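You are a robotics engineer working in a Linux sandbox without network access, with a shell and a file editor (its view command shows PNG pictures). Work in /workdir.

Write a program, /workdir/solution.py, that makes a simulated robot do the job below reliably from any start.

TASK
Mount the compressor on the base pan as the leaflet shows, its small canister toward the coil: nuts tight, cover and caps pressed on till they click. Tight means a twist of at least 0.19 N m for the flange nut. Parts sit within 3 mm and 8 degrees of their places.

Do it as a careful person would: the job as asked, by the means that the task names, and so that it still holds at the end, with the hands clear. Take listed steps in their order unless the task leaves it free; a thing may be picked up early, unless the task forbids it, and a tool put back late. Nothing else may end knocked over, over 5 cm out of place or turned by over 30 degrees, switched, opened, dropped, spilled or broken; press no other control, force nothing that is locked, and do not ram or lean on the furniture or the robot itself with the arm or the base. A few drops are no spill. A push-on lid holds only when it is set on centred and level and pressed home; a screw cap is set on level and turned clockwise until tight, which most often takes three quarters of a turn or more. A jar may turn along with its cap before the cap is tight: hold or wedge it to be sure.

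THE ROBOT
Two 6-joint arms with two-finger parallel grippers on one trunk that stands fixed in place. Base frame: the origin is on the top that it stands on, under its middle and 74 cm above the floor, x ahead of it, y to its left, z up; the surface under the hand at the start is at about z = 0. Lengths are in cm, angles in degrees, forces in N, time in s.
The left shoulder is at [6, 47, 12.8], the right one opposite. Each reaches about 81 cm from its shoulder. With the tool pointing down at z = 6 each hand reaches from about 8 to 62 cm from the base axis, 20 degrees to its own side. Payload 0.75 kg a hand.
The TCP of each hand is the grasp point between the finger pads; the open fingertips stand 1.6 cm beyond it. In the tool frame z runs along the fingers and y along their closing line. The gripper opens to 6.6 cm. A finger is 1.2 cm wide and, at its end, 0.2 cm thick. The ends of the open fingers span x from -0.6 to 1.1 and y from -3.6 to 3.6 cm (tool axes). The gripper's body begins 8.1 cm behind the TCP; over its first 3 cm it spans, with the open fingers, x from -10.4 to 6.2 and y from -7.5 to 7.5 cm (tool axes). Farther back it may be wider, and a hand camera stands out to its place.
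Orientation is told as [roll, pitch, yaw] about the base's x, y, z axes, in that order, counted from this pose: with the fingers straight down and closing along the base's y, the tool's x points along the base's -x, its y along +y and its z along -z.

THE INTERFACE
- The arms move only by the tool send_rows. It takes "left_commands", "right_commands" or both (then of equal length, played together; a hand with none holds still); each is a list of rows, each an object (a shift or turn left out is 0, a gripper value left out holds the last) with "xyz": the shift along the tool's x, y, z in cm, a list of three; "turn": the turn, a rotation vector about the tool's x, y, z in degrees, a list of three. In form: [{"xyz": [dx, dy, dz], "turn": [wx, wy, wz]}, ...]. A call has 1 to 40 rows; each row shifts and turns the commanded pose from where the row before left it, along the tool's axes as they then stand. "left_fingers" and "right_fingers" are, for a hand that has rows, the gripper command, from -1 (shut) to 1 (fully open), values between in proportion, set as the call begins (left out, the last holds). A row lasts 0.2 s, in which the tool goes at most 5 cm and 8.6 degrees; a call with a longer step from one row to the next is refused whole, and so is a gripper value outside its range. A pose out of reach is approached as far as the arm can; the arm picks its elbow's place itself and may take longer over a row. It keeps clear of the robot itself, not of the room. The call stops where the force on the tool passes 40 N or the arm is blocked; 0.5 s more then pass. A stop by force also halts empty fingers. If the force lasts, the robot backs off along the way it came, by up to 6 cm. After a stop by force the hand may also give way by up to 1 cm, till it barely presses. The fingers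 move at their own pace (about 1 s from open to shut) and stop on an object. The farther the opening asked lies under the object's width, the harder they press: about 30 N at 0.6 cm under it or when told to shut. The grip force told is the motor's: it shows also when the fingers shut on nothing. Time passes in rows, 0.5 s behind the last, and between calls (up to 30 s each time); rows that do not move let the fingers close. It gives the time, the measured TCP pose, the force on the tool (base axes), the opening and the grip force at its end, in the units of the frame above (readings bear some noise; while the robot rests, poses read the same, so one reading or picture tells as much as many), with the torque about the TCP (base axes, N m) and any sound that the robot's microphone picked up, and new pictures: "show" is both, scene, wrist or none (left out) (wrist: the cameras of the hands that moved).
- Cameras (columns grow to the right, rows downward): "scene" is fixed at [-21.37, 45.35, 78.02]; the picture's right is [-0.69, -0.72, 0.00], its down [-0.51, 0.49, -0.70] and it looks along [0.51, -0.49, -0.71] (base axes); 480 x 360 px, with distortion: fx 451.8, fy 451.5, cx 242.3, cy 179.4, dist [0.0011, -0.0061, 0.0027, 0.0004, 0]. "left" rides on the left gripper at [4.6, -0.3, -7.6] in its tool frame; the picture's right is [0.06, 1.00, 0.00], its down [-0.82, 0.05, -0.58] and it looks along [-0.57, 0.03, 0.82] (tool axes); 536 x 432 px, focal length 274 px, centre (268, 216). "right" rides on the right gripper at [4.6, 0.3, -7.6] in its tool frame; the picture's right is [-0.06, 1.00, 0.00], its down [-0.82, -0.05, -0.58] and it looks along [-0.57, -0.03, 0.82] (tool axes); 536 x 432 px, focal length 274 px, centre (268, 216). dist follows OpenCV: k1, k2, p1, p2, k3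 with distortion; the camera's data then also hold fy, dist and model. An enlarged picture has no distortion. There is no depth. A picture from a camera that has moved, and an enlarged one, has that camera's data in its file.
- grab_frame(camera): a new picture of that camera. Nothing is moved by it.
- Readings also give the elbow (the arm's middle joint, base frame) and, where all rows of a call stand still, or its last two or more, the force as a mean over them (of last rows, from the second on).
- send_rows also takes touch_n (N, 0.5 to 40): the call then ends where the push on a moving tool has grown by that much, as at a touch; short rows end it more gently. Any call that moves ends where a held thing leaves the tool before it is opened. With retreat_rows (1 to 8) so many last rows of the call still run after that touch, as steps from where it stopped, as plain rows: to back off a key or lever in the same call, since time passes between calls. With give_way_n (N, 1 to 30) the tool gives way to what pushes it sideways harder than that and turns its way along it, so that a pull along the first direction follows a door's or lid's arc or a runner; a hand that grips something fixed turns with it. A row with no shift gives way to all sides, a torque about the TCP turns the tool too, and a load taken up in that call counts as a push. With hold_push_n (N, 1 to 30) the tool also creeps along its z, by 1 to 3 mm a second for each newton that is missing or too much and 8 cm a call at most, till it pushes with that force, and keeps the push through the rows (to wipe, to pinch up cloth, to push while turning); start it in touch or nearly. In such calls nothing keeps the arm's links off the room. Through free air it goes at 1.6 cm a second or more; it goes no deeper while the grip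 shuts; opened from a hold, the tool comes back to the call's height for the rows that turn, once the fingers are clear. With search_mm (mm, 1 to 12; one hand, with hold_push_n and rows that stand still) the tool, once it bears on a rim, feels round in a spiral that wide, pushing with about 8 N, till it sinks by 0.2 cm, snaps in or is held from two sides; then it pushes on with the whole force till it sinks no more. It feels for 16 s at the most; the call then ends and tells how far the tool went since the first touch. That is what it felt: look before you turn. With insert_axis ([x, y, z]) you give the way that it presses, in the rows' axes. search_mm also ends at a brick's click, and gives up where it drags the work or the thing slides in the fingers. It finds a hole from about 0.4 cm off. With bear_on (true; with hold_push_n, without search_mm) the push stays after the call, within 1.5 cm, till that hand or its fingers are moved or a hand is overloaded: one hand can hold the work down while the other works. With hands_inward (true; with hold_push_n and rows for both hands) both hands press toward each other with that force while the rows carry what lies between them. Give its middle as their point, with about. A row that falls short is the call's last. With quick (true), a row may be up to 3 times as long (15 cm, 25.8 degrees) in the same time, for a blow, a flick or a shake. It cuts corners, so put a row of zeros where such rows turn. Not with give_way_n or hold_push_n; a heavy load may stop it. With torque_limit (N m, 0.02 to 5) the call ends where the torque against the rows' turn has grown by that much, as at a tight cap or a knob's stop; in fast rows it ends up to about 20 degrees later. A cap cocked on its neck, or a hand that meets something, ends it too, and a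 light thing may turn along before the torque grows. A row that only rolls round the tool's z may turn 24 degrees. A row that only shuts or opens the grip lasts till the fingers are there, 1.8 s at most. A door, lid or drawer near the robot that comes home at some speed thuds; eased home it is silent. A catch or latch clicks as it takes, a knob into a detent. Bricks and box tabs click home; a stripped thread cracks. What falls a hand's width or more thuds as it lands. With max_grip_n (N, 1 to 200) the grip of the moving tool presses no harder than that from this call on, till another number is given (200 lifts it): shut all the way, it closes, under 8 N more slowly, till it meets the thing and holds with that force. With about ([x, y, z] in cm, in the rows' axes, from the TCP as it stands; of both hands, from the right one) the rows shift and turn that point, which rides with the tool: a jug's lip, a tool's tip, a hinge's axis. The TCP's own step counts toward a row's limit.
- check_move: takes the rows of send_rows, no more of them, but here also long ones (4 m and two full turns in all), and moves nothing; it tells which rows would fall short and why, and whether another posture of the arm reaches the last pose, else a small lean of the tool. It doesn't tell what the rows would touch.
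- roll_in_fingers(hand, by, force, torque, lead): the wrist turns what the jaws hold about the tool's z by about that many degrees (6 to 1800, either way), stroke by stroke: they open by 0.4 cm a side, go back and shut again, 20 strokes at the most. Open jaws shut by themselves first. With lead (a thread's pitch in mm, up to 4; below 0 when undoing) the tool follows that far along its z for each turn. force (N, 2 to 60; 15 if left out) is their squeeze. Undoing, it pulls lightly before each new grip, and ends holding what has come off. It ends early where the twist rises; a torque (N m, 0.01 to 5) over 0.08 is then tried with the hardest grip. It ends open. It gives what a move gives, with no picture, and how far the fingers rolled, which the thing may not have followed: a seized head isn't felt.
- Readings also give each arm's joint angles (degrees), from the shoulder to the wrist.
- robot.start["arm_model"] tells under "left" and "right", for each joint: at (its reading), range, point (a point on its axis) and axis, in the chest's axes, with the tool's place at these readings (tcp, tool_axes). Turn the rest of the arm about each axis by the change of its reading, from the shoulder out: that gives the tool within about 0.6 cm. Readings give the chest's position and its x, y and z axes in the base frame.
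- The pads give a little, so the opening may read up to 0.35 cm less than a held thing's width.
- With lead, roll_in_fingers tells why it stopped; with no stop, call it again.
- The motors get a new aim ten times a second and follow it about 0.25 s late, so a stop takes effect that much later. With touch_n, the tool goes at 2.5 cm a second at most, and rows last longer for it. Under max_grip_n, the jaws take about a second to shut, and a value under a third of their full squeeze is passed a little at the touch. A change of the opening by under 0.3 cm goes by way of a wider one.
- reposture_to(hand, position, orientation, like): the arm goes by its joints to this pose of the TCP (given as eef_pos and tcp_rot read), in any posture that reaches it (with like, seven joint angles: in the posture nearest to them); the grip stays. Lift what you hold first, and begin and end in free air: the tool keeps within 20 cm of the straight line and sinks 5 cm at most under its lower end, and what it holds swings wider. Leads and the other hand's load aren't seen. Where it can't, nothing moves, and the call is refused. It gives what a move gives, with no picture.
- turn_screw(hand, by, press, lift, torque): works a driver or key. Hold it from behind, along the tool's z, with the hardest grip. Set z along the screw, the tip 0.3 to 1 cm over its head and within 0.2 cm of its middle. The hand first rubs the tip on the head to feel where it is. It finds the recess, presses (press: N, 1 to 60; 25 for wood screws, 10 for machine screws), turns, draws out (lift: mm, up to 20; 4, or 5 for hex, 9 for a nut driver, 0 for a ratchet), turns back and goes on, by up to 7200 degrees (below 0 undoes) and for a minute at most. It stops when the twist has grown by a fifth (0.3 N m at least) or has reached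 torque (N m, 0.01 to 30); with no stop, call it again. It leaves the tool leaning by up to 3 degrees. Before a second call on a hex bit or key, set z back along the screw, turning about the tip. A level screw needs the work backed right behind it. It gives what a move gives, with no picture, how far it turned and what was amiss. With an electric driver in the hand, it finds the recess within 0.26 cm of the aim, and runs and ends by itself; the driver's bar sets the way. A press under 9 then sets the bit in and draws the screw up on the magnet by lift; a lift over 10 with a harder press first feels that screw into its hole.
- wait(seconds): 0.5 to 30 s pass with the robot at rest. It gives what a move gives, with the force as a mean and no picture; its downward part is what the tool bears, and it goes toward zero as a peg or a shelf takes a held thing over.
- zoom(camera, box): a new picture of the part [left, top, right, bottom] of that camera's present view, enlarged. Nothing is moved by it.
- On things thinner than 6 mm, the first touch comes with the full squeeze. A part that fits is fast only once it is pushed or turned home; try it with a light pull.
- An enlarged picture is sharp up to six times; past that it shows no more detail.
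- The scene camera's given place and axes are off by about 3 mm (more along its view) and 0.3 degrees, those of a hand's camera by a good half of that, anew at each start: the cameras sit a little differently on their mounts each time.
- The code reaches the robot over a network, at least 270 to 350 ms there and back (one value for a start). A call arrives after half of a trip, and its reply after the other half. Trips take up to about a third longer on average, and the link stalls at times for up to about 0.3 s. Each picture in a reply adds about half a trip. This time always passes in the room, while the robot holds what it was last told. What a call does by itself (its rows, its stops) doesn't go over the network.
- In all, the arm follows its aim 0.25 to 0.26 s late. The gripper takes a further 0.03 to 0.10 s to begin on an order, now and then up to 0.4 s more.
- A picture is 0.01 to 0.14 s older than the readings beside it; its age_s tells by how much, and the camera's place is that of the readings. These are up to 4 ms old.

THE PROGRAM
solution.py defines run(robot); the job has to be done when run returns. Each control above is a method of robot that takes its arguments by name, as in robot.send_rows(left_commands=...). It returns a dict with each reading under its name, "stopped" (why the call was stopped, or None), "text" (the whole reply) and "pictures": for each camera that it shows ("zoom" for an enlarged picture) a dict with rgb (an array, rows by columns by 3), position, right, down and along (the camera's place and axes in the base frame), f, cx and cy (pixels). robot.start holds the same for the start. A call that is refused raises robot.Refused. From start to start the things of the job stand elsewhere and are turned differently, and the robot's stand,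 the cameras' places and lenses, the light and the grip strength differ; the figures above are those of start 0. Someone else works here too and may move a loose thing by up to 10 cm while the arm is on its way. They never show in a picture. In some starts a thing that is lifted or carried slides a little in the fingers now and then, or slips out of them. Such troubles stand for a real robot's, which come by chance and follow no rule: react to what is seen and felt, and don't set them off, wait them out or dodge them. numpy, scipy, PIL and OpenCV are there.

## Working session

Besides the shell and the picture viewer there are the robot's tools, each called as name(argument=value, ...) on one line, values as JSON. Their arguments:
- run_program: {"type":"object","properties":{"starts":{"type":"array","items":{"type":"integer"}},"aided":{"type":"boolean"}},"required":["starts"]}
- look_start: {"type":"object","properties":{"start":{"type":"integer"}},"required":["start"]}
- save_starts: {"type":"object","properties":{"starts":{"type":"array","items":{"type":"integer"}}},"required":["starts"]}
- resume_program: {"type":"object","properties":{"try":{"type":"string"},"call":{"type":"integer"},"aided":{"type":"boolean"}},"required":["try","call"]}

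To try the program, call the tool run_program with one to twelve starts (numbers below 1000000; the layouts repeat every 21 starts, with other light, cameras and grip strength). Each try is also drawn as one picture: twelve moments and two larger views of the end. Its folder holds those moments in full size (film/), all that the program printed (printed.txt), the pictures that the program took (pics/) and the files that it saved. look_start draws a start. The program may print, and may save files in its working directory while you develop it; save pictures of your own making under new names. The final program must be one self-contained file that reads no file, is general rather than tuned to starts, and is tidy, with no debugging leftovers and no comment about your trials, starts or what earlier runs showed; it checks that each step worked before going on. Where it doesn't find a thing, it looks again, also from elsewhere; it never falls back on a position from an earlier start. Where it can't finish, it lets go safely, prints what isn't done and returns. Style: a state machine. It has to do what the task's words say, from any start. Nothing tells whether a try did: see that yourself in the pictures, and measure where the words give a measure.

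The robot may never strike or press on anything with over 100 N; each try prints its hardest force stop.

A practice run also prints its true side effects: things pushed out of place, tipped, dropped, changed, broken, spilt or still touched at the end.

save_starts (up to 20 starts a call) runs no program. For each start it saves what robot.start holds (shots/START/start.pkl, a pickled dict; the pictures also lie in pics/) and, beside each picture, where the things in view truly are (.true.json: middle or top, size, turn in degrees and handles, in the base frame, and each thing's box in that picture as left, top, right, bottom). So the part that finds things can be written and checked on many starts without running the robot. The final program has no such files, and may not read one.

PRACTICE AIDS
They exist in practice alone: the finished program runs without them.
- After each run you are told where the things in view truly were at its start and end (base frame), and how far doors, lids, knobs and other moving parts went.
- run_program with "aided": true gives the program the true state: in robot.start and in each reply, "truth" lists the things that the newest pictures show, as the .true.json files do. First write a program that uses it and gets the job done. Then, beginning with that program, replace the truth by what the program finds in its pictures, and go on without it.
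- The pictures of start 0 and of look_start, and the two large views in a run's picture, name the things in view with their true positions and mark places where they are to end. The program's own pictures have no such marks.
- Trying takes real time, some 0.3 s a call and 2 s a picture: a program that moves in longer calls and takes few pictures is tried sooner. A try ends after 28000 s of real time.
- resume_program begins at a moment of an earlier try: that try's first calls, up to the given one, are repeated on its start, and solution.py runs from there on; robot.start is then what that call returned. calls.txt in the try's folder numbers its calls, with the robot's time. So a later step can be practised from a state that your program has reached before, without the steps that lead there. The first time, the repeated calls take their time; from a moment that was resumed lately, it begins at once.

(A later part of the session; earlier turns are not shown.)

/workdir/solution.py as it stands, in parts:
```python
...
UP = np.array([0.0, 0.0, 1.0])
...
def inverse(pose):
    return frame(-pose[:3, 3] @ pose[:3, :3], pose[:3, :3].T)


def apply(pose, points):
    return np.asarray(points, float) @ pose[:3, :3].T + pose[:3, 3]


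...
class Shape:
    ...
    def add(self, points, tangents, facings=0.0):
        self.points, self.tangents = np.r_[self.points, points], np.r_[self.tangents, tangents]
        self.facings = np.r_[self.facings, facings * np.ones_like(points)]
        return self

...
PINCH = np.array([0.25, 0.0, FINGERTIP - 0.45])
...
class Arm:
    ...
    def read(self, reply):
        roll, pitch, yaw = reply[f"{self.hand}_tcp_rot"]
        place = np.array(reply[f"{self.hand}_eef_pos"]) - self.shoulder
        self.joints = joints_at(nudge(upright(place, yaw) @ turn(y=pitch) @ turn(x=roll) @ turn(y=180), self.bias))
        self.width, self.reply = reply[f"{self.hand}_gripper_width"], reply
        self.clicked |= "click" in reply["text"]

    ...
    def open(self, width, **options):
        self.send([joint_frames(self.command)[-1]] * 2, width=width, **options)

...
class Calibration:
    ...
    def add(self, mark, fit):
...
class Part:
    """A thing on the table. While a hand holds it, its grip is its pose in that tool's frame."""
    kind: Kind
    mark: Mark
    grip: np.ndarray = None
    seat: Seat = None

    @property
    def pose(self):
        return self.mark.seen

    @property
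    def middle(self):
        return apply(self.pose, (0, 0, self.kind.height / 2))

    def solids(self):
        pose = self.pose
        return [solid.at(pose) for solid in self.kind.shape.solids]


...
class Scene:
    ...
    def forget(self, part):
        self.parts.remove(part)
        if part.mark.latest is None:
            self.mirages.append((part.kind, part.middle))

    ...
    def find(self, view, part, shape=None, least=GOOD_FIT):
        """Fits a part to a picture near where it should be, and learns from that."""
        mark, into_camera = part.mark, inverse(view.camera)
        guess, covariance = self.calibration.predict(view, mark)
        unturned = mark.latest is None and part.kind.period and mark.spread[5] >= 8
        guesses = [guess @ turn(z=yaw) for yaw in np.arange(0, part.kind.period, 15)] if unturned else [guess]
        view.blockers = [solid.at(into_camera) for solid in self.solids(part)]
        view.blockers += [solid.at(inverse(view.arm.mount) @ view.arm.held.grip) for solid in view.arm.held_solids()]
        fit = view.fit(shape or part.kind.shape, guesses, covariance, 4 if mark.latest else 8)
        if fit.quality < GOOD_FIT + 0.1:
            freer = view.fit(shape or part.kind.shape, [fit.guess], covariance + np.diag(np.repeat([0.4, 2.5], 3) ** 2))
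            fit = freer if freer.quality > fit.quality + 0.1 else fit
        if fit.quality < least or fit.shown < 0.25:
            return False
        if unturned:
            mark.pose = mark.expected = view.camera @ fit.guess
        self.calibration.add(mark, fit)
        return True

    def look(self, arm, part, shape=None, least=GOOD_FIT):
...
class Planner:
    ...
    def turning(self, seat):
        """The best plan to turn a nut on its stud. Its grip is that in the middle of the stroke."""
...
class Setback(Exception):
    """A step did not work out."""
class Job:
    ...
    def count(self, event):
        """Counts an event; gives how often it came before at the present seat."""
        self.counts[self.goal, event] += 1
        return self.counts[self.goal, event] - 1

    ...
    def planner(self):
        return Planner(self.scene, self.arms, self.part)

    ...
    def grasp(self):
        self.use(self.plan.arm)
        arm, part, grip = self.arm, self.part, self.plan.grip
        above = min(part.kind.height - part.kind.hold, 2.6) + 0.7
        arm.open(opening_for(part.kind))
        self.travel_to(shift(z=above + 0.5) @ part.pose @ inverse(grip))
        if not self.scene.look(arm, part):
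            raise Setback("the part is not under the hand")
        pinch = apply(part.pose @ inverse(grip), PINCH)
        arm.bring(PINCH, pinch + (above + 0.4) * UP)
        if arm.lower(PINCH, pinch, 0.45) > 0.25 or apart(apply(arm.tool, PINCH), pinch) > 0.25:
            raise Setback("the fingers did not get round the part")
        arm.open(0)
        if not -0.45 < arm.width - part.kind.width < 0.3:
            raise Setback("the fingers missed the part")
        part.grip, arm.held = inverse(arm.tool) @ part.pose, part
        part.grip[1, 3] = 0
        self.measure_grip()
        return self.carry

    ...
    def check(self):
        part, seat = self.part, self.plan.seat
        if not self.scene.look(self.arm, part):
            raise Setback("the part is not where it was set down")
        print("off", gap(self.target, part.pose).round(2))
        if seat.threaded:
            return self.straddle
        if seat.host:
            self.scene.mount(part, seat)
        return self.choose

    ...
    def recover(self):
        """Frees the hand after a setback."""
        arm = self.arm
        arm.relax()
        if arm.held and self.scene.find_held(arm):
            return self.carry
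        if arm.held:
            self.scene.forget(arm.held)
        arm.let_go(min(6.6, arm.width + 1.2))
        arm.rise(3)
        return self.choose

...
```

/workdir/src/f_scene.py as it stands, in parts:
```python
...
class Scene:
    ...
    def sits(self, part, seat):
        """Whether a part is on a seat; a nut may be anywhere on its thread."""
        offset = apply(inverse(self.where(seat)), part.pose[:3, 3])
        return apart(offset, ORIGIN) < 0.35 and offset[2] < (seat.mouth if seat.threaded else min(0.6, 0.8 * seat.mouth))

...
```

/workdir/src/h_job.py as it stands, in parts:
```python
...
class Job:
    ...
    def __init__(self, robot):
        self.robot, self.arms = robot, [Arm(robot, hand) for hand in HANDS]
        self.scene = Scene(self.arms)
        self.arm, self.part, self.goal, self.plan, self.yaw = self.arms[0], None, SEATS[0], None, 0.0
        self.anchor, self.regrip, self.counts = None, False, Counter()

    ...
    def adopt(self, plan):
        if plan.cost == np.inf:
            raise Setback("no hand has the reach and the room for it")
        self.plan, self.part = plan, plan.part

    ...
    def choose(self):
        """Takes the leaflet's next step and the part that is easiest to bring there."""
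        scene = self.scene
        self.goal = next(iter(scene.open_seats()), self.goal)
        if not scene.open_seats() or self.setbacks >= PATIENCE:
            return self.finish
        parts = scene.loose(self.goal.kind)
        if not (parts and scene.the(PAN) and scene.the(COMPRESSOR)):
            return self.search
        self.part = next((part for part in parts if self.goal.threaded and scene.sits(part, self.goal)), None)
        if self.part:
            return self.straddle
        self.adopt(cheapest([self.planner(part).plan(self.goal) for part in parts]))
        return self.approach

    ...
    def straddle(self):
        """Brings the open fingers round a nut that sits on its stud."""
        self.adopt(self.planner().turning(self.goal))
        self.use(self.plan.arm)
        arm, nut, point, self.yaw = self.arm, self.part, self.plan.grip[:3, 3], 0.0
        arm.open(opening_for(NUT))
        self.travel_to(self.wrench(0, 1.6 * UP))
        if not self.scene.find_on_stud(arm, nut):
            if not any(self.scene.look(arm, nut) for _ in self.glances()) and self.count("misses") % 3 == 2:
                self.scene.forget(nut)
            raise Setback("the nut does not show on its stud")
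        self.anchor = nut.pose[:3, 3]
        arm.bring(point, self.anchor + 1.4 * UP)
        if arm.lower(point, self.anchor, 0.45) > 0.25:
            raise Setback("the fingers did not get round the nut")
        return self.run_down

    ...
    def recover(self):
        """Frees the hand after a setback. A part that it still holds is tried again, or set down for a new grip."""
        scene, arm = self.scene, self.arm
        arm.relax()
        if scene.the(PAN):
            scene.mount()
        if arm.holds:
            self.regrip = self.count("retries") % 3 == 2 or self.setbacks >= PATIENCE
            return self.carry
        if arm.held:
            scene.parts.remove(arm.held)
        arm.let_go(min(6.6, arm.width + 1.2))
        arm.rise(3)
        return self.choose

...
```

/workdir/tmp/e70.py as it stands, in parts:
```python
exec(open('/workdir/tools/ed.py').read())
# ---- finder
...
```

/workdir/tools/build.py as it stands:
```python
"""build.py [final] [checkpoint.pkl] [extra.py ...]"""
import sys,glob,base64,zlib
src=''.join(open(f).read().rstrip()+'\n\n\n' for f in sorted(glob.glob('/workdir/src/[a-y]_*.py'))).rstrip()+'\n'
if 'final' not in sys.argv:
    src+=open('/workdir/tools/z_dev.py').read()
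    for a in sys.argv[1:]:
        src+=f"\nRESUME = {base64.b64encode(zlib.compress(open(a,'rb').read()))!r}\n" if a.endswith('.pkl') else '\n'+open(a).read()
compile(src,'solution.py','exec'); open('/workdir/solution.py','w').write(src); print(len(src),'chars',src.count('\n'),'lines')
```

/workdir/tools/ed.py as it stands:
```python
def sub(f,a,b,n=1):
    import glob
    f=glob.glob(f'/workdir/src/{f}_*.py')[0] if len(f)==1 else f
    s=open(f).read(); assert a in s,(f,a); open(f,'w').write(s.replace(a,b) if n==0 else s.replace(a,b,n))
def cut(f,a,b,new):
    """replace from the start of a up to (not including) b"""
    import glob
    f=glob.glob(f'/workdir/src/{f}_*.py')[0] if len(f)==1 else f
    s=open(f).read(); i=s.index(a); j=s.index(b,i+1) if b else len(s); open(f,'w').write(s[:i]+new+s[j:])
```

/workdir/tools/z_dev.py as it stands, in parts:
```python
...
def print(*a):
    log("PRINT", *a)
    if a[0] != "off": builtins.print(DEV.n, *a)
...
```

```bash
cd /workdir && cat > tmp/e71.py <<'EOF'
exec(open('/workdir/tools/ed.py').read())
sub('f','    seat: Seat = None\n\n    @property\n    def pose','    seat: Seat = None\n    real: bool = False\n\n    @property\n    def pose')
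sub('f','        if part.mark.latest is None:\n            self.mirages','        if not part.real:\n            self.mirages')
sub('f','            self.calibration.add(mark, fit)\n','            self.calibration.add(mark, fit)\n            part.real = True\n')
sub('h','''        self.part = next((part for part in parts if self.goal.threaded and scene.sits(part, self.goal)), None)
        if self.part:
            return self.straddle
''','''        if self.started in parts:
            return self.straddle
''')
sub('h','''        if seat.threaded:
            return self.straddle
''','''        if seat.threaded:
            self.started = part
            return self.straddle
''')
sub('h','self.adopt(self.planner().turning(self.goal))','self.adopt(self.planner(self.started).turning(self.goal))')
sub('h','self.anchor, self.regrip, self.counts = None, False, Counter()','self.started, self.anchor, self.regrip, self.counts = None, None, False, Counter()')
sub('h','pinch = apply(part.pose @ inverse(grip), PINCH)\n','pinch = apply(part.pose @ inverse(grip), PINCH) + (0, 0.12, -0.1)[self.counts[self.goal, "fumbles"] % 3] * UP\n')
sub('h','''< 0.1:
            raise Setback("the fingers missed the part")''','''< 0.1:
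            self.count("fumbles")
            raise Setback("the fingers missed the part")''')
sub('h','            scene.parts.remove(arm.held)','            scene.forget(arm.held)')
EOF
python3 tmp/e71.py && cat exp/quicknut.py && echo "MAXSET = 12" > exp/max12.py && python3 tools/build.py exp/max12.py && (python3 -m pyflakes solution.py 2>&1 | head; cat tools/dev.py | head -20) && python3 tools/survtest.py '040_start7' '040_start6' '041_start31' 040_start14
```

```text
_run_down = Job.run_down
def run_down(self):
    _run_down(self)
    self.reach_back(0); self.arm.rise(3); self.scene.follow_pan(self.arm); self.scene.mount(self.part, self.goal)
    return self.choose
Job.run_down = run_down
92946 chars 1909 lines
python3.13: No module named pyflakes
import sys,glob,pickle
for f in sorted(glob.glob('/workdir/src/[a-y]_*.py')): exec(compile(open(f).read(),f,'exec'))
np.set_printoptions(suppress=True,precision=3,linewidth=170)
from PIL import Image
def campose(pic):
    U,_,V=np.linalg.svd(np.array([pic['right'],pic['down'],pic['along']]).T)
    return frame(pic['position'],U@V)
def draw(view,items,scale=1,text=None):
    im=np.ascontiguousarray(view.rgb.clip(0,255).astype(np.uint8)); im[view.clear==0]=im[view.clear==0]//2+np.array([0,0,60],np.uint8)
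    im=cv2.resize(im,None,fx=scale,fy=scale,interpolation=cv2.INTER_CUBIC)
    for k,(s,p) in enumerate(items):
        for u in view.trace(s,p)[1]:
            x,y=np.floor((u+.5)*scale).astype(int)
            if 0<=x<im.shape[1] and 0<=y<im.shape[0]: im[y:y+2,x:x+2]=[(255,255,0),(255,0,255),(0,255,255)][k%3]
    if text: cv2.putText(im,text,(3,14),0,.45,(255,255,0),1,cv2.LINE_AA)
    return im
def sheet(ims,cols,out='/workdir/tmp/m.png'):
    h=max(i.shape[0] for i in ims);w=max(i.shape[1] for i in ims)
    M=np.zeros((h*((len(ims)+cols-1)//cols),w*cols,3),np.uint8)
    for k,i in enumerate(ims): M[h*(k//cols):h*(k//cols)+i.shape[0],w*(k%cols):w*(k%cols)+i.shape[1]]=i
040_start7 []
040_start6 []
041_start31 ['leaflet [ 0.6 -0.9  2. ] True']
040_start14 ['MISS rubber grommet [-3.0, -14.7]', 'leaflet [ 0.3 -0.2 -0.7] True', 'FALSE grommet [51. 63.]']
```

```bash
cd /workdir && cat > tools/lint.py <<'EOF'
"""undefined names, unknown attributes, unused definitions, long lines"""
import ast,glob,builtins,symtable,collections
src=''.join(open(f).read().rstrip()+'\n\n\n' for f in sorted(glob.glob('/workdir/src/[a-y]_*.py')))
G={}; exec(src,G); tree=ast.parse(src)
def walk(t):
    for s in t.get_symbols():
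        if s.is_global() and s.is_referenced() and s.get_name() not in G and not hasattr(builtins,s.get_name()): print('undefined',t.get_name(),s.get_name())
        if t.get_type()=='function' and s.is_local() and not s.is_referenced() and not s.is_parameter() and s.get_name()!='_' and not any(s.get_name() in c.get_identifiers() for c in t.get_children()): print('unused local',t.get_name(),s.get_name())
    for c in t.get_children(): walk(c)
walk(symtable.symtable(src,'s','exec'))
A={}
for c in tree.body:
    if isinstance(c,ast.ClassDef):
        A[c.name]=set(dir(G[c.name]))|set(getattr(G[c.name],'__annotations__',{}))|{n.attr for n in ast.walk(c) if isinstance(n,ast.Attribute) and isinstance(n.ctx,ast.Store) and getattr(n.value,'id','')=='self'}
A['View']|=A['Stance']
T=dict(scene='Scene',arm='Arm',part='Part',nut='Part',held='Part',seat='Seat',goal='Seat',kind='Kind',plan='Plan',planner='Planner',room='Room',view='View',mark='Mark',fit='Fit',calibration='Calibration')
for c in tree.body:
    for n in ast.walk(c):
        if isinstance(n,ast.Attribute):
            b=getattr(n.value,'id',getattr(n.value,'attr',None)); t=c.name if b=='self' else T.get(b)
            if t and n.attr not in A[t]: print('unknown attr',n.lineno,b,n.attr)
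used=collections.Counter([n.id for n in ast.walk(tree) if isinstance(n,ast.Name) and isinstance(n.ctx,ast.Load)]+[n.attr for n in ast.walk(tree) if isinstance(n,ast.Attribute) and isinstance(n.ctx,ast.Load)])
print('unused:',[n for n in [*G,*[a for v in A.values() for a in v]] if not n.startswith('__') and not used[n] and n!='run'])
print('lines',src.count('\n'),'over 130:',sum(len(l)>130 for l in src.split('\n')))
EOF
python3 tools/lint.py
```

```text
undefined top angle
undefined top foot
undefined top piece
undefined top spacing
unused local sag_at frames
unused local true_frames stand
unused local rise tool
unused local solids pose
unused local find into_camera
unused local is_free places
unused local route across
unused local turning poses
unused local turning lean
unused local turning grip
unused local rests yaws
unused local parking grip
unused: ['tilt_of', 'add_note', 'with_traceback', 'args']
lines 1811 over 130: 4
```

run_program(starts=[0,3,5,8,10,11,13,15,16,17,18,19], aided=true)

```text
start 0: the program ran to its end; ended at 2898 s after 1314 calls; force stops 0; side effects: none; picture: runs/042_start0/film.png
truly, at the start (base frame, cm): compressor middle [38.5, 27.5, 6.4], turned 152.0 degrees; rubber grommet middle [27.0, -42.8, 0.8], turned 110.0 degrees; rubber grommet middle [17.5, -2.9, 0.8], turned -34.0 degrees; rubber grommet middle [18.1, -37.2, 0.8], turned -156.0 degrees; overload protector middle [5.7, 9.2, 0.7], turned -12.0 degrees; flange nut middle [31.7, -24.2, 0.5], turned -59.0 degrees; flange nut middle [47.3, -3.6, 0.5], turned -6.0 degrees; terminal cover middle [16.1, 5.2, 1.2], turned 95.0 degrees; red pipe cap middle [22.9, 19.3, 0.8], turned -128.0 degrees; blue pipe cap middle [23.7, 32.9, 0.8], turned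 119.0 degrees; nut driver middle [33.0, -39.0, 9.3], turned -90.0 degrees; base pan middle [31.0, 0.0, 3.9], turned -90.0 degrees
truly, at the end (base frame, cm): compressor middle [27.9, 0.7, 8.7], turned -90.0 degrees; rubber grommet middle [31.3, 5.8, 1.5], turned -35.0 degrees; rubber grommet middle [22.6, 0.7, 1.5], turned 159.0 degrees; flange nut middle [31.3, 5.8, 3.1], turned 58.0 degrees; flange nut middle [22.6, 0.8, 3.1], turned 165.0 degrees; terminal cover middle [27.8, 0.7, 12.7], turned 89.0 degrees; red pipe cap middle [30.3, 0.7, 14.7], turned -114.0 degrees; blue pipe cap middle [33.1, 0.7, 14.7], turned 44.0 degrees; nut driver middle [33.0, -39.0, 9.3], turned -90.0 degrees
152 grommet, approach: the part is not where it was seen
646 flange nut, run_down: the fingers missed the nut
662 flange nut, run_down: the fingers missed the nut
705 flange nut, tighten: the fingers missed the nut
737 flange nut, run_down: the fingers missed the nut
756 flange nut, run_down: the fingers missed the nut
813 flange nut, grasp: the fingers missed the part
833 flange nut, grasp: the fingers missed the part
1144 terminal cover, insert: the part does not go onto its seat
1179 terminal cover, check: the part is not on its seat

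start 3: the program ran to its end; ended at 894 s after 444 calls; force stops 0; side effects: cp shell is still touched; picture: runs/042_start3/film.png
truly, at the start (base frame, cm): compressor middle [20.4, 23.8, 6.4], turned 97.0 degrees; rubber grommet middle [44.6, -12.1, 0.8], turned -30.0 degrees; rubber grommet middle [17.1, -9.6, 0.8], turned 117.0 degrees; overload protector middle [40.1, 32.9, 0.7], turned -71.0 degrees; flange nut middle [43.1, -23.8, 0.5], turned 12.0 degrees; flange nut middle [44.4, -0.1, 0.5], turned -164.0 degrees; flange nut middle [45.0, -28.7, 0.5], turned 14.0 degrees; terminal cover middle [35.3, 24.4, 1.2], turned -175.0 degrees; red pipe cap middle [41.8, 20.0, 0.8], turned 161.0 degrees; blue pipe cap middle [20.2, 44.4, 0.8], turned 82.0 degrees; nut driver middle [33.0, -39.0, 9.3], turned -90.0 degrees
truly, at the end (base frame, cm): compressor middle [42.3, 62.9, 6.4], turned -88.0 degrees; rubber grommet middle [31.9, -5.0, 1.5], turned -7.0 degrees; rubber grommet middle [23.2, 0.0, 1.5], turned 165.0 degrees; rubber grommet middle [31.9, 5.1, 1.5], turned -34.0 degrees; overload protector middle [40.1, 32.9, 0.7], turned -71.0 degrees; flange nut middle [43.1, -23.8, 0.5], turned 12.0 degrees; flange nut middle [44.4, -0.1, 0.5], turned -164.0 degrees; terminal cover middle [35.3, 24.4, 1.2], turned -175.0 degrees; red pipe cap middle [41.8, 20.0, 0.8], turned 161.0 degrees; blue pipe cap middle [20.2, 44.4, 0.8], turned 82.0 degrees; nut driver middle [33.0, -39.0, 9.3], turned -90.0 degrees; thin inlet pipe middle [40.0, 102.0, 4.4], turned -90.0 degrees
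225 compressor, align: the seat is not where it was seen
254 compressor, align: the seat is not where it was seen
273 compressor, align: the seat is not where it was seen
290 compressor, insert: the part does not go down
307 compressor, insert: the part does not go down
324 compressor, insert: the part does not go down
341 compressor, insert: the part does not go down
358 compressor, insert: the part does not go down
375 compressor, insert: the part does not go down
392 compressor, insert: the part does not go down
409 compressor, insert: the part does not go down
427 compressor, insert: the part does not go down
444 compressor, insert: the part does not go down

start 5: the program ran to its end; ended at 2393 s after 1129 calls; force stops 0; side effects: none; picture: runs/042_start5/film.png
truly, at the start (base frame, cm): compressor middle [29.2, 26.5, 6.4], turned -90.0 degrees; rubber grommet middle [22.2, -42.5, 0.8], turned -48.0 degrees; rubber grommet middle [30.2, -25.1, 0.8], turned 85.0 degrees; rubber grommet middle [44.5, -22.3, 0.8], turned -36.0 degrees; overload protector middle [42.2, 22.4, 0.7], turned -171.0 degrees; flange nut middle [25.0, -24.2, 1.3], turned -133.0 degrees; flange nut middle [14.1, -29.1, 0.5], turned -79.0 degrees; flange nut middle [20.2, -17.3, 0.5], turned 81.0 degrees; terminal cover middle [31.1, 43.7, 1.2], turned -72.0 degrees; red pipe cap middle [7.6, 13.9, 0.8], turned -14.0 degrees; blue pipe cap middle [4.4, 20.9, 0.8], turned 117.0 degrees; base pan middle [31.0, 0.0, 3.9], turned -90.0 degrees; leaflet middle [58.2, 8.8, 13.3], turned -101.0 degrees; nut driver middle [33.0, -39.0, 9.3], turned -90.0 degrees
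truly, at the end (base frame, cm): compressor middle [27.4, 0.0, 8.7], turned -93.0 degrees; rubber grommet middle [22.0, 0.3, 1.5], turned -99.0 degrees; rubber grommet middle [31.0, 5.0, 1.5], turned 142.0 degrees; flange nut middle [22.1, 0.4, 3.1], turned 4.0 degrees; flange nut middle [31.0, 4.9, 3.1], turned 44.0 degrees; terminal cover middle [27.3, 0.0, 12.7], turned 87.0 degrees; red pipe cap middle [29.8, -0.1, 14.7], turned 14.0 degrees; blue pipe cap middle [32.6, -0.2, 14.7], turned 143.0 degrees; nut driver middle [33.0, -39.0, 9.3], turned -90.0 degrees
606 flange nut, tighten: the fingers missed the nut

start 8: the program ran to its end; ended at 2432 s after 1116 calls; force stops 3, the hardest at 63 N; side effects: none; picture: runs/042_start8/film.png
truly, at the start (base frame, cm): compressor middle [29.0, 24.8, 6.4], turned -174.0 degrees; rubber grommet middle [14.2, -3.3, 0.8], turned -8.0 degrees; rubber grommet middle [13.5, -29.0, 0.8], turned 123.0 degrees; rubber grommet middle [9.4, -18.3, 0.8], turned -144.0 degrees; overload protector middle [18.1, 41.0, 0.7], turned 86.0 degrees; flange nut middle [30.8, -20.0, 0.5], turned -156.0 degrees; flange nut middle [30.9, -33.8, 0.5], turned -163.0 degrees; flange nut middle [17.3, -17.1, 0.5], turned 56.0 degrees; terminal cover middle [11.5, 13.4, 1.2], turned -146.0 degrees; red pipe cap middle [36.8, 38.2, 0.8], turned -4.0 degrees; blue pipe cap middle [31.7, 42.9, 0.8], turned 107.0 degrees; nut driver middle [33.0, -39.0, 9.3], turned -90.0 degrees; base pan middle [31.0, 0.0, 3.9], turned -90.0 degrees; leaflet middle [61.0, -10.7, 13.3], turned -81.0 degrees
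truly, at the end (base frame, cm): compressor middle [26.8, 1.0, 8.7], turned -90.0 degrees; rubber grommet middle [30.2, -4.1, 1.5], turned 51.0 degrees; flange nut middle [30.2, -4.0, 3.1], turned 77.0 degrees; flange nut middle [21.5, 1.1, 3.1], turned -119.0 degrees; flange nut middle [30.3, 6.1, 3.1], turned 51.0 degrees; terminal cover middle [26.7, 1.0, 12.7], turned -90.0 degrees; red pipe cap middle [29.2, 1.0, 14.7], turned -45.0 degrees; blue pipe cap middle [32.0, 1.0, 14.7], turned 45.0 degrees; nut driver middle [33.0, -39.1, 9.2], turned -90.0 degrees
456 flange nut, approach: the arm was stopped on its way
461 flange nut, approach: the arm was stopped on its way
466 flange nut, approach: the arm was stopped on its way
517 flange nut, insert: the part does not go onto its seat
607 flange nut, run_down: the fingers missed the nut
626 flange nut, run_down: the fingers missed the nut
671 flange nut, run_down: the fingers missed the nut

start 10: the program ran to its end; ended at 2770 s after 1234 calls; force stops 0; side effects: cp cover is still touched; picture: runs/042_start10/film.png
truly, at the start (base frame, cm): compressor middle [9.6, 14.8, 6.4], turned 168.0 degrees; rubber grommet middle [32.1, -26.7, 0.8], turned 4.0 degrees; rubber grommet middle [12.3, -10.4, 0.8], turned -104.0 degrees; rubber grommet middle [12.2, -15.2, 0.8], turned 53.0 degrees; overload protector middle [38.3, 27.2, 0.7], turned -121.0 degrees; flange nut middle [18.2, -25.4, 0.5], turned -159.0 degrees; flange nut middle [47.0, -40.4, 0.5], turned -137.0 degrees; flange nut middle [18.0, -0.7, 0.5], turned -120.0 degrees; terminal cover middle [34.6, 18.3, 1.2], turned -3.0 degrees; red pipe cap middle [32.5, 34.3, 0.8], turned 142.0 degrees; blue pipe cap middle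 [25.3, 16.6, 0.8], turned -70.0 degrees; base pan middle [31.0, -5.0, 3.9], turned -90.0 degrees; leaflet middle [56.0, -2.1, 13.3], turned -90.0 degrees; nut driver middle [33.0, -44.0, 9.3], turned -90.0 degrees
truly, at the end (base frame, cm): compressor middle [26.9, -5.4, 8.7], turned -91.0 degrees; overload protector middle [26.8, -4.5, 12.7], turned 12.0 degrees; flange nut middle [30.4, -0.4, 3.1], turned 103.0 degrees; terminal cover middle [28.5, -4.7, 14.6], turned 91.0 degrees; red pipe cap middle [32.5, 34.3, 0.8], turned 142.0 degrees; base pan middle [29.4, -5.4, 3.9], turned -91.0 degrees; nut driver middle [33.0, -44.0, 9.3], turned -90.0 degrees; leaflet middle [56.0, -2.1, 13.3], turned -90.0 degrees
269 flange nut, grasp: the fingers missed the part
287 flange nut, grasp: the fingers missed the part
303 flange nut, grasp: the fingers missed the part
359 flange nut, run_down: the fingers missed the nut
454 flange nut, run_down: the fingers missed the nut
552 flange nut, run_down: the fingers missed the nut
570 flange nut, run_down: the fingers missed the nut
1074 terminal cover, insert: the part does not go onto its seat
1093 terminal cover, insert: the part does not go onto its seat
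1113 terminal cover, insert: the part does not go onto its seat
1180 terminal cover, insert: the part does not go onto its seat
1206 terminal cover, insert: the part does not go onto its seat
1234 terminal cover, insert: the part does not go onto its seat

start 11: the program ran to its end; ended at 1701 s after 845 calls; force stops 0; side effects: none; picture: runs/042_start11/film.png
truly, at the start (base frame, cm): compressor middle [29.9, 13.6, 6.4], turned 112.0 degrees; rubber grommet middle [14.3, -9.4, 0.8], turned -143.0 degrees; rubber grommet middle [30.2, -29.4, 0.8], turned -147.0 degrees; rubber grommet middle [30.9, -38.3, 0.8], turned -31.0 degrees; overload protector middle [16.1, 23.2, 0.7], turned 154.0 degrees; flange nut middle [47.8, -17.9, 0.5], turned 38.0 degrees; flange nut middle [7.5, -15.0, 0.5], turned 111.0 degrees; flange nut middle [43.4, -26.2, 0.5], turned -90.0 degrees; terminal cover middle [37.0, 29.3, 1.2], turned -136.0 degrees; red pipe cap middle [16.9, 17.4, 0.8], turned 75.0 degrees; blue pipe cap middle [48.0, 12.4, 0.8], turned -69.0 degrees; base pan middle [31.0, -10.0, 3.9], turned -90.0 degrees; leaflet middle [63.4, -21.4, 13.3], turned -87.0 degrees; nut driver middle [33.0, -49.0, 9.3], turned -90.0 degrees
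truly, at the end (base frame, cm): compressor middle [28.0, -9.9, 8.7], turned -88.0 degrees; rubber grommet middle [22.7, -10.1, 1.5], turned -5.0 degrees; rubber grommet middle [31.6, -14.7, 1.5], turned 96.0 degrees; rubber grommet middle [31.3, -4.7, 1.5], turned 135.0 degrees; overload protector middle [16.1, 23.2, 0.7], turned 154.0 degrees; flange nut middle [47.8, -17.9, 0.5], turned 38.0 degrees; flange nut middle [48.2, -62.9, 0.5], turned 84.0 degrees; flange nut middle [31.3, -4.7, 3.1], turned 64.0 degrees; terminal cover middle [37.0, 29.3, 1.2], turned -136.0 degrees; red pipe cap middle [16.9, 17.4, 0.8], turned 75.0 degrees; blue pipe cap middle [48.0, 12.4, 0.8], turned -69.0 degrees; nut driver middle [33.0, -49.0, 9.3], turned -90.0 degrees
488 flange nut, align: the seat is not where it was seen
509 flange nut, align: the seat is not where it was seen
530 flange nut, align: the seat is not where it was seen
585 flange nut, align: the seat is not where it was seen
606 flange nut, align: the seat is not where it was seen
627 flange nut, align: the seat is not where it was seen
685 flange nut, align: the seat is not where it was seen
706 flange nut, align: the seat is not where it was seen
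727 flange nut, align: the seat is not where it was seen
782 flange nut, align: the seat is not where it was seen
803 flange nut, align: the seat is not where it was seen
824 flange nut, align: the seat is not where it was seen
842 Not done: flange nut
842 Not done: flange nut
842 Not done: overload protector
842 Not done: terminal cover
842 Not done: blue cap
842 Not done: red cap

start 13: the program ran to its end; ended at 3035 s after 1305 calls; force stops 0; side effects: none; picture: runs/042_start13/film.png
truly, at the start (base frame, cm): compressor middle [28.6, 26.6, 6.4], turned 28.0 degrees; rubber grommet middle [15.3, -15.2, 0.8], turned 157.0 degrees; rubber grommet middle [16.6, -36.2, 0.8], turned 105.0 degrees; rubber grommet middle [13.8, -10.5, 0.8], turned -170.0 degrees; overload protector middle [46.8, 27.6, 0.7], turned -65.0 degrees; flange nut middle [36.8, -20.8, 0.5], turned 138.0 degrees; flange nut middle [46.2, -10.4, 0.5], turned -67.0 degrees; terminal cover middle [47.6, 43.5, 1.2], turned 28.0 degrees; red pipe cap middle [50.4, 29.4, 0.8], turned -33.0 degrees; blue pipe cap middle [31.4, 46.2, 0.8], turned 156.0 degrees; base pan middle [31.0, 0.0, 3.9], turned -90.0 degrees; leaflet middle [62.6, 0.5, 13.3], turned -81.0 degrees; nut driver middle [33.0, -39.0, 9.3], turned -90.0 degrees
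truly, at the end (base frame, cm): compressor middle [26.9, 2.0, 8.7], turned -90.0 degrees; rubber grommet middle [30.4, 7.1, 1.5], turned -52.0 degrees; flange nut middle [30.3, 7.1, 3.1], turned 176.0 degrees; flange nut middle [21.6, 2.1, 3.1], turned 17.0 degrees; flange nut middle [30.3, -3.0, 3.1], turned -8.0 degrees; terminal cover middle [26.8, 2.0, 12.7], turned -91.0 degrees; red pipe cap middle [29.4, 2.0, 14.7], turned -48.0 degrees; blue pipe cap middle [32.1, 1.9, 14.7], turned 105.0 degrees; nut driver middle [33.0, -39.0, 9.3], turned -90.0 degrees
472 flange nut, run_down: the fingers missed the nut
571 flange nut, grasp: the part is not under the hand
587 flange nut, approach: the part is not where it was seen
1034 flange nut, run_down: the fingers missed the nut

start 15: the program ran to its end; ended at 2645 s after 1138 calls; force stops 0; side effects: none; picture: runs/042_start15/film.png
truly, at the start (base frame, cm): compressor middle [37.2, 23.6, 6.4], turned -99.0 degrees; rubber grommet middle [31.1, -36.4, 0.8], turned -87.0 degrees; rubber grommet middle [6.5, -31.2, 0.8], turned -8.0 degrees; overload protector middle [9.8, 3.6, 0.7], turned 69.0 degrees; flange nut middle [10.8, -1.7, 0.5], turned -100.0 degrees; flange nut middle [30.5, -22.3, 0.5], turned 63.0 degrees; flange nut middle [24.4, -25.9, 0.5], turned 33.0 degrees; terminal cover middle [6.1, 28.6, 1.2], turned -139.0 degrees; red pipe cap middle [27.6, 9.5, 0.8], turned -18.0 degrees; blue pipe cap middle [17.2, 27.2, 0.8], turned -129.0 degrees; base pan middle [26.0, -5.0, 3.9], turned -90.0 degrees; leaflet middle [59.7, -6.1, 13.3], turned -86.0 degrees; nut driver middle [28.0, -44.0, 9.3], turned -90.0 degrees
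truly, at the end (base frame, cm): compressor middle [22.2, -5.5, 8.7], turned -85.0 degrees; rubber grommet middle [25.1, -0.1, 1.5], turned 99.0 degrees; rubber grommet middle [26.0, -10.2, 1.5], turned 90.0 degrees; rubber grommet middle [16.9, -5.9, 1.5], turned 5.0 degrees; overload protector middle [22.0, -4.6, 12.7], turned 136.0 degrees; flange nut middle [25.1, -0.1, 3.1], turned -63.0 degrees; flange nut middle [26.0, -10.1, 3.1], turned -13.0 degrees; flange nut middle [16.9, -5.9, 3.1], turned -140.0 degrees; terminal cover middle [22.1, -5.5, 12.7], turned 94.0 degrees; red pipe cap middle [24.6, -5.3, 14.7], turned 70.0 degrees; blue pipe cap middle [27.4, -5.0, 14.7], turned 176.0 degrees; nut driver middle [28.0, -44.0, 9.3], turned -90.0 degrees

start 16: the program ran to its end; ended at 2401 s after 1108 calls; force stops 0; side effects: none; picture: runs/042_start16/film.png
truly, at the start (base frame, cm): compressor middle [25.1, 23.7, 6.4], turned -165.0 degrees; rubber grommet middle [9.4, -26.6, 0.8], turned -178.0 degrees; rubber grommet middle [31.2, -24.5, 0.8], turned 174.0 degrees; rubber grommet middle [31.9, -16.6, 0.8], turned 105.0 degrees; overload protector middle [20.8, 36.5, 0.7], turned 86.0 degrees; flange nut middle [38.5, -28.3, 0.5], turned 104.0 degrees; flange nut middle [26.6, -36.6, 0.5], turned 139.0 degrees; flange nut middle [45.3, -9.3, 0.5], turned -132.0 degrees; terminal cover middle [38.5, 30.0, 1.2], turned 178.0 degrees; red pipe cap middle [43.8, 5.2, 0.8], turned -125.0 degrees; blue pipe cap middle [32.7, 36.2, 0.8], turned 105.0 degrees; base pan middle [31.0, 0.0, 3.9], turned -90.0 degrees; leaflet middle [59.6, -3.4, 13.3], turned -93.0 degrees; nut driver middle [33.0, -39.0, 9.3], turned -90.0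 degrees
truly, at the end (base frame, cm): compressor middle [27.4, -0.1, 8.7], turned -92.0 degrees; rubber grommet middle [31.0, 4.8, 1.5], turned -8.0 degrees; flange nut middle [30.9, 4.8, 3.1], turned -117.0 degrees; flange nut middle [22.1, 0.1, 3.1], turned -168.0 degrees; terminal cover middle [27.2, -0.1, 12.7], turned 88.0 degrees; red pipe cap middle [29.8, -0.2, 14.7], turned 54.0 degrees; blue pipe cap middle [32.5, -0.3, 14.7], turned 72.0 degrees; nut driver middle [33.0, -39.0, 9.3], turned -90.0 degrees
618 flange nut, run_down: the fingers missed the nut
729 flange nut, insert: the part does not go onto its seat

start 17: the program ran to its end; ended at 2986 s after 1322 calls; force stops 0; side effects: none; picture: runs/042_start17/film.png
truly, at the start (base frame, cm): compressor middle [24.0, 24.8, 6.4], turned -61.0 degrees; rubber grommet middle [46.0, -6.4, 0.8], turned 8.0 degrees; rubber grommet middle [42.0, -19.4, 0.8], turned -174.0 degrees; rubber grommet middle [34.6, -17.4, 0.8], turned -68.0 degrees; overload protector middle [47.7, 20.9, 0.7], turned 168.0 degrees; flange nut middle [13.6, -2.8, 0.5], turned 13.0 degrees; flange nut middle [13.3, -7.8, 0.5], turned 104.0 degrees; flange nut middle [12.8, -32.0, 0.5], turned -91.0 degrees; terminal cover middle [44.9, 33.5, 1.2], turned -140.0 degrees; red pipe cap middle [38.3, 42.4, 0.8], turned 150.0 degrees; blue pipe cap middle [21.4, 45.6, 0.8], turned 161.0 degrees; nut driver middle [33.0, -39.0, 9.3], turned -90.0 degrees
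truly, at the end (base frame, cm): compressor middle [26.4, 1.2, 8.7], turned -91.0 degrees; flange nut middle [29.9, 6.1, 3.1], turned 114.0 degrees; flange nut middle [21.1, 1.3, 3.1], turned 6.0 degrees; terminal cover middle [26.3, 1.2, 12.7], turned 89.0 degrees; red pipe cap middle [28.8, 1.2, 14.7], turned 104.0 degrees; blue pipe cap middle [31.6, 1.1, 14.7], turned -6.0 degrees; nut driver middle [33.0, -39.0, 9.3], turned -90.0 degrees
241 compressor, insert: the part does not go onto its seat
655 flange nut, run_down: the fingers missed the nut
702 flange nut, run_down: the fingers missed the nut

start 18: the program ran to its end; ended at 590 s after 341 calls; force stops 0; side effects: none; picture: runs/042_start18/film.png
truly, at the start (base frame, cm): compressor middle [29.5, 12.6, 6.4], turned 108.0 degrees; rubber grommet middle [17.4, -8.5, 0.8], turned 7.0 degrees; rubber grommet middle [30.8, -26.6, 0.8], turned -84.0 degrees; rubber grommet middle [28.4, -47.6, 0.8], turned 97.0 degrees; overload protector middle [30.1, 30.7, 0.7], turned 82.0 degrees; flange nut middle [45.8, -23.0, 0.5], turned 106.0 degrees; flange nut middle [5.5, -25.1, 0.5], turned 11.0 degrees; flange nut middle [44.5, -40.8, 0.5], turned -166.0 degrees; terminal cover middle [10.7, 13.1, 1.2], turned 103.0 degrees; red pipe cap middle [40.9, 22.0, 0.8], turned 11.0 degrees; blue pipe cap middle [9.6, -8.4, 0.8], turned 111.0 degrees; base pan middle [31.0, -10.0, 3.9], turned -90.0 degrees; nut driver middle [33.0, -49.0, 9.3], turned -90.0 degrees; leaflet middle [64.6, -6.8, 13.3], turned -93.0 degrees
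truly, at the end (base frame, cm): compressor middle [29.5, 12.6, 6.4], turned 108.0 degrees; rubber grommet middle [23.2, -10.0, 1.5], turned 6.0 degrees; rubber grommet middle [32.0, -4.9, 1.5], turned -158.0 degrees; rubber grommet middle [28.4, -47.6, 0.8], turned 97.0 degrees; overload protector middle [30.1, 30.7, 0.7], turned 82.0 degrees; flange nut middle [45.8, -23.0, 0.5], turned 106.0 degrees; flange nut middle [5.5, -25.1, 0.5], turned 11.0 degrees; flange nut middle [44.5, -40.8, 0.5], turned -166.0 degrees; terminal cover middle [10.7, 13.1, 1.2], turned 103.0 degrees; red pipe cap middle [40.9, 22.0, 0.8], turned 11.0 degrees; blue pipe cap middle [9.6, -8.4, 0.8], turned 111.0 degrees; nut driver middle [33.0, -49.0, 9.3], turned -90.0 degrees; base pan middle [31.0, -10.0, 3.9], turned -90.0 degrees
80 grommet, insert: the part does not go onto its seat
173 grommet, grasp: the fingers did not get round the part
188 grommet, grasp: the fingers did not get round the part
204 grommet, grasp: the fingers did not get round the part
220 grommet, grasp: the fingers did not get round the part
235 grommet, grasp: the fingers did not get round the part
244 grommet, grasp: the arm was stopped on its way
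262 grommet, grasp: the fingers did not get round the part
276 grommet, grasp: the fingers did not get round the part
291 grommet, grasp: the fingers did not get round the part
309 grommet, grasp: the fingers did not get round the part
324 grommet, grasp: the fingers did not get round the part
341 grommet, grasp: the fingers did not get round the part

start 19: the program ran to its end; ended at 2424 s after 1097 calls; force stops 0; side effects: none; picture: runs/042_start19/film.png
truly, at the start (base frame, cm): compressor middle [39.8, 20.3, 6.4], turned -88.0 degrees; rubber grommet middle [32.5, -33.9, 0.8], turned -112.0 degrees; rubber grommet middle [38.6, -25.2, 0.8], turned -123.0 degrees; rubber grommet middle [15.3, -20.3, 0.8], turned -144.0 degrees; overload protector middle [32.8, 43.9, 0.7], turned 6.0 degrees; flange nut middle [35.7, -29.7, 0.5], turned 10.0 degrees; flange nut middle [47.7, -1.1, 0.5], turned -141.0 degrees; flange nut middle [17.6, -9.5, 0.5], turned 70.0 degrees; terminal cover middle [28.1, 26.5, 1.2], turned -86.0 degrees; red pipe cap middle [43.5, 34.7, 0.8], turned 1.0 degrees; blue pipe cap middle [4.2, 11.1, 0.8], turned 92.0 degrees; base pan middle [31.0, 0.0, 3.9], turned -90.0 degrees; leaflet middle [63.0, -8.3, 13.3], turned -84.0 degrees; nut driver middle [33.0, -39.0, 9.3], turned -90.0 degrees
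truly, at the end (base frame, cm): compressor middle [27.4, 0.6, 8.7], turned -87.0 degrees; rubber grommet middle [30.5, 5.9, 1.5], turned 75.0 degrees; rubber grommet middle [22.0, 0.3, 1.5], turned -5.0 degrees; flange nut middle [22.1, 0.3, 3.1], turned 143.0 degrees; flange nut middle [30.5, 5.8, 3.1], turned -22.0 degrees; terminal cover middle [27.2, 0.6, 12.7], turned 94.0 degrees; red pipe cap middle [29.8, 0.7, 14.7], turned -40.0 degrees; blue pipe cap middle [32.5, 0.8, 14.7], turned -116.0 degrees; nut driver middle [33.0, -39.0, 9.3], turned -90.0 degrees
448 flange nut, run_down: the fingers missed the nut
974 terminal cover, insert: the part does not go onto its seat
```

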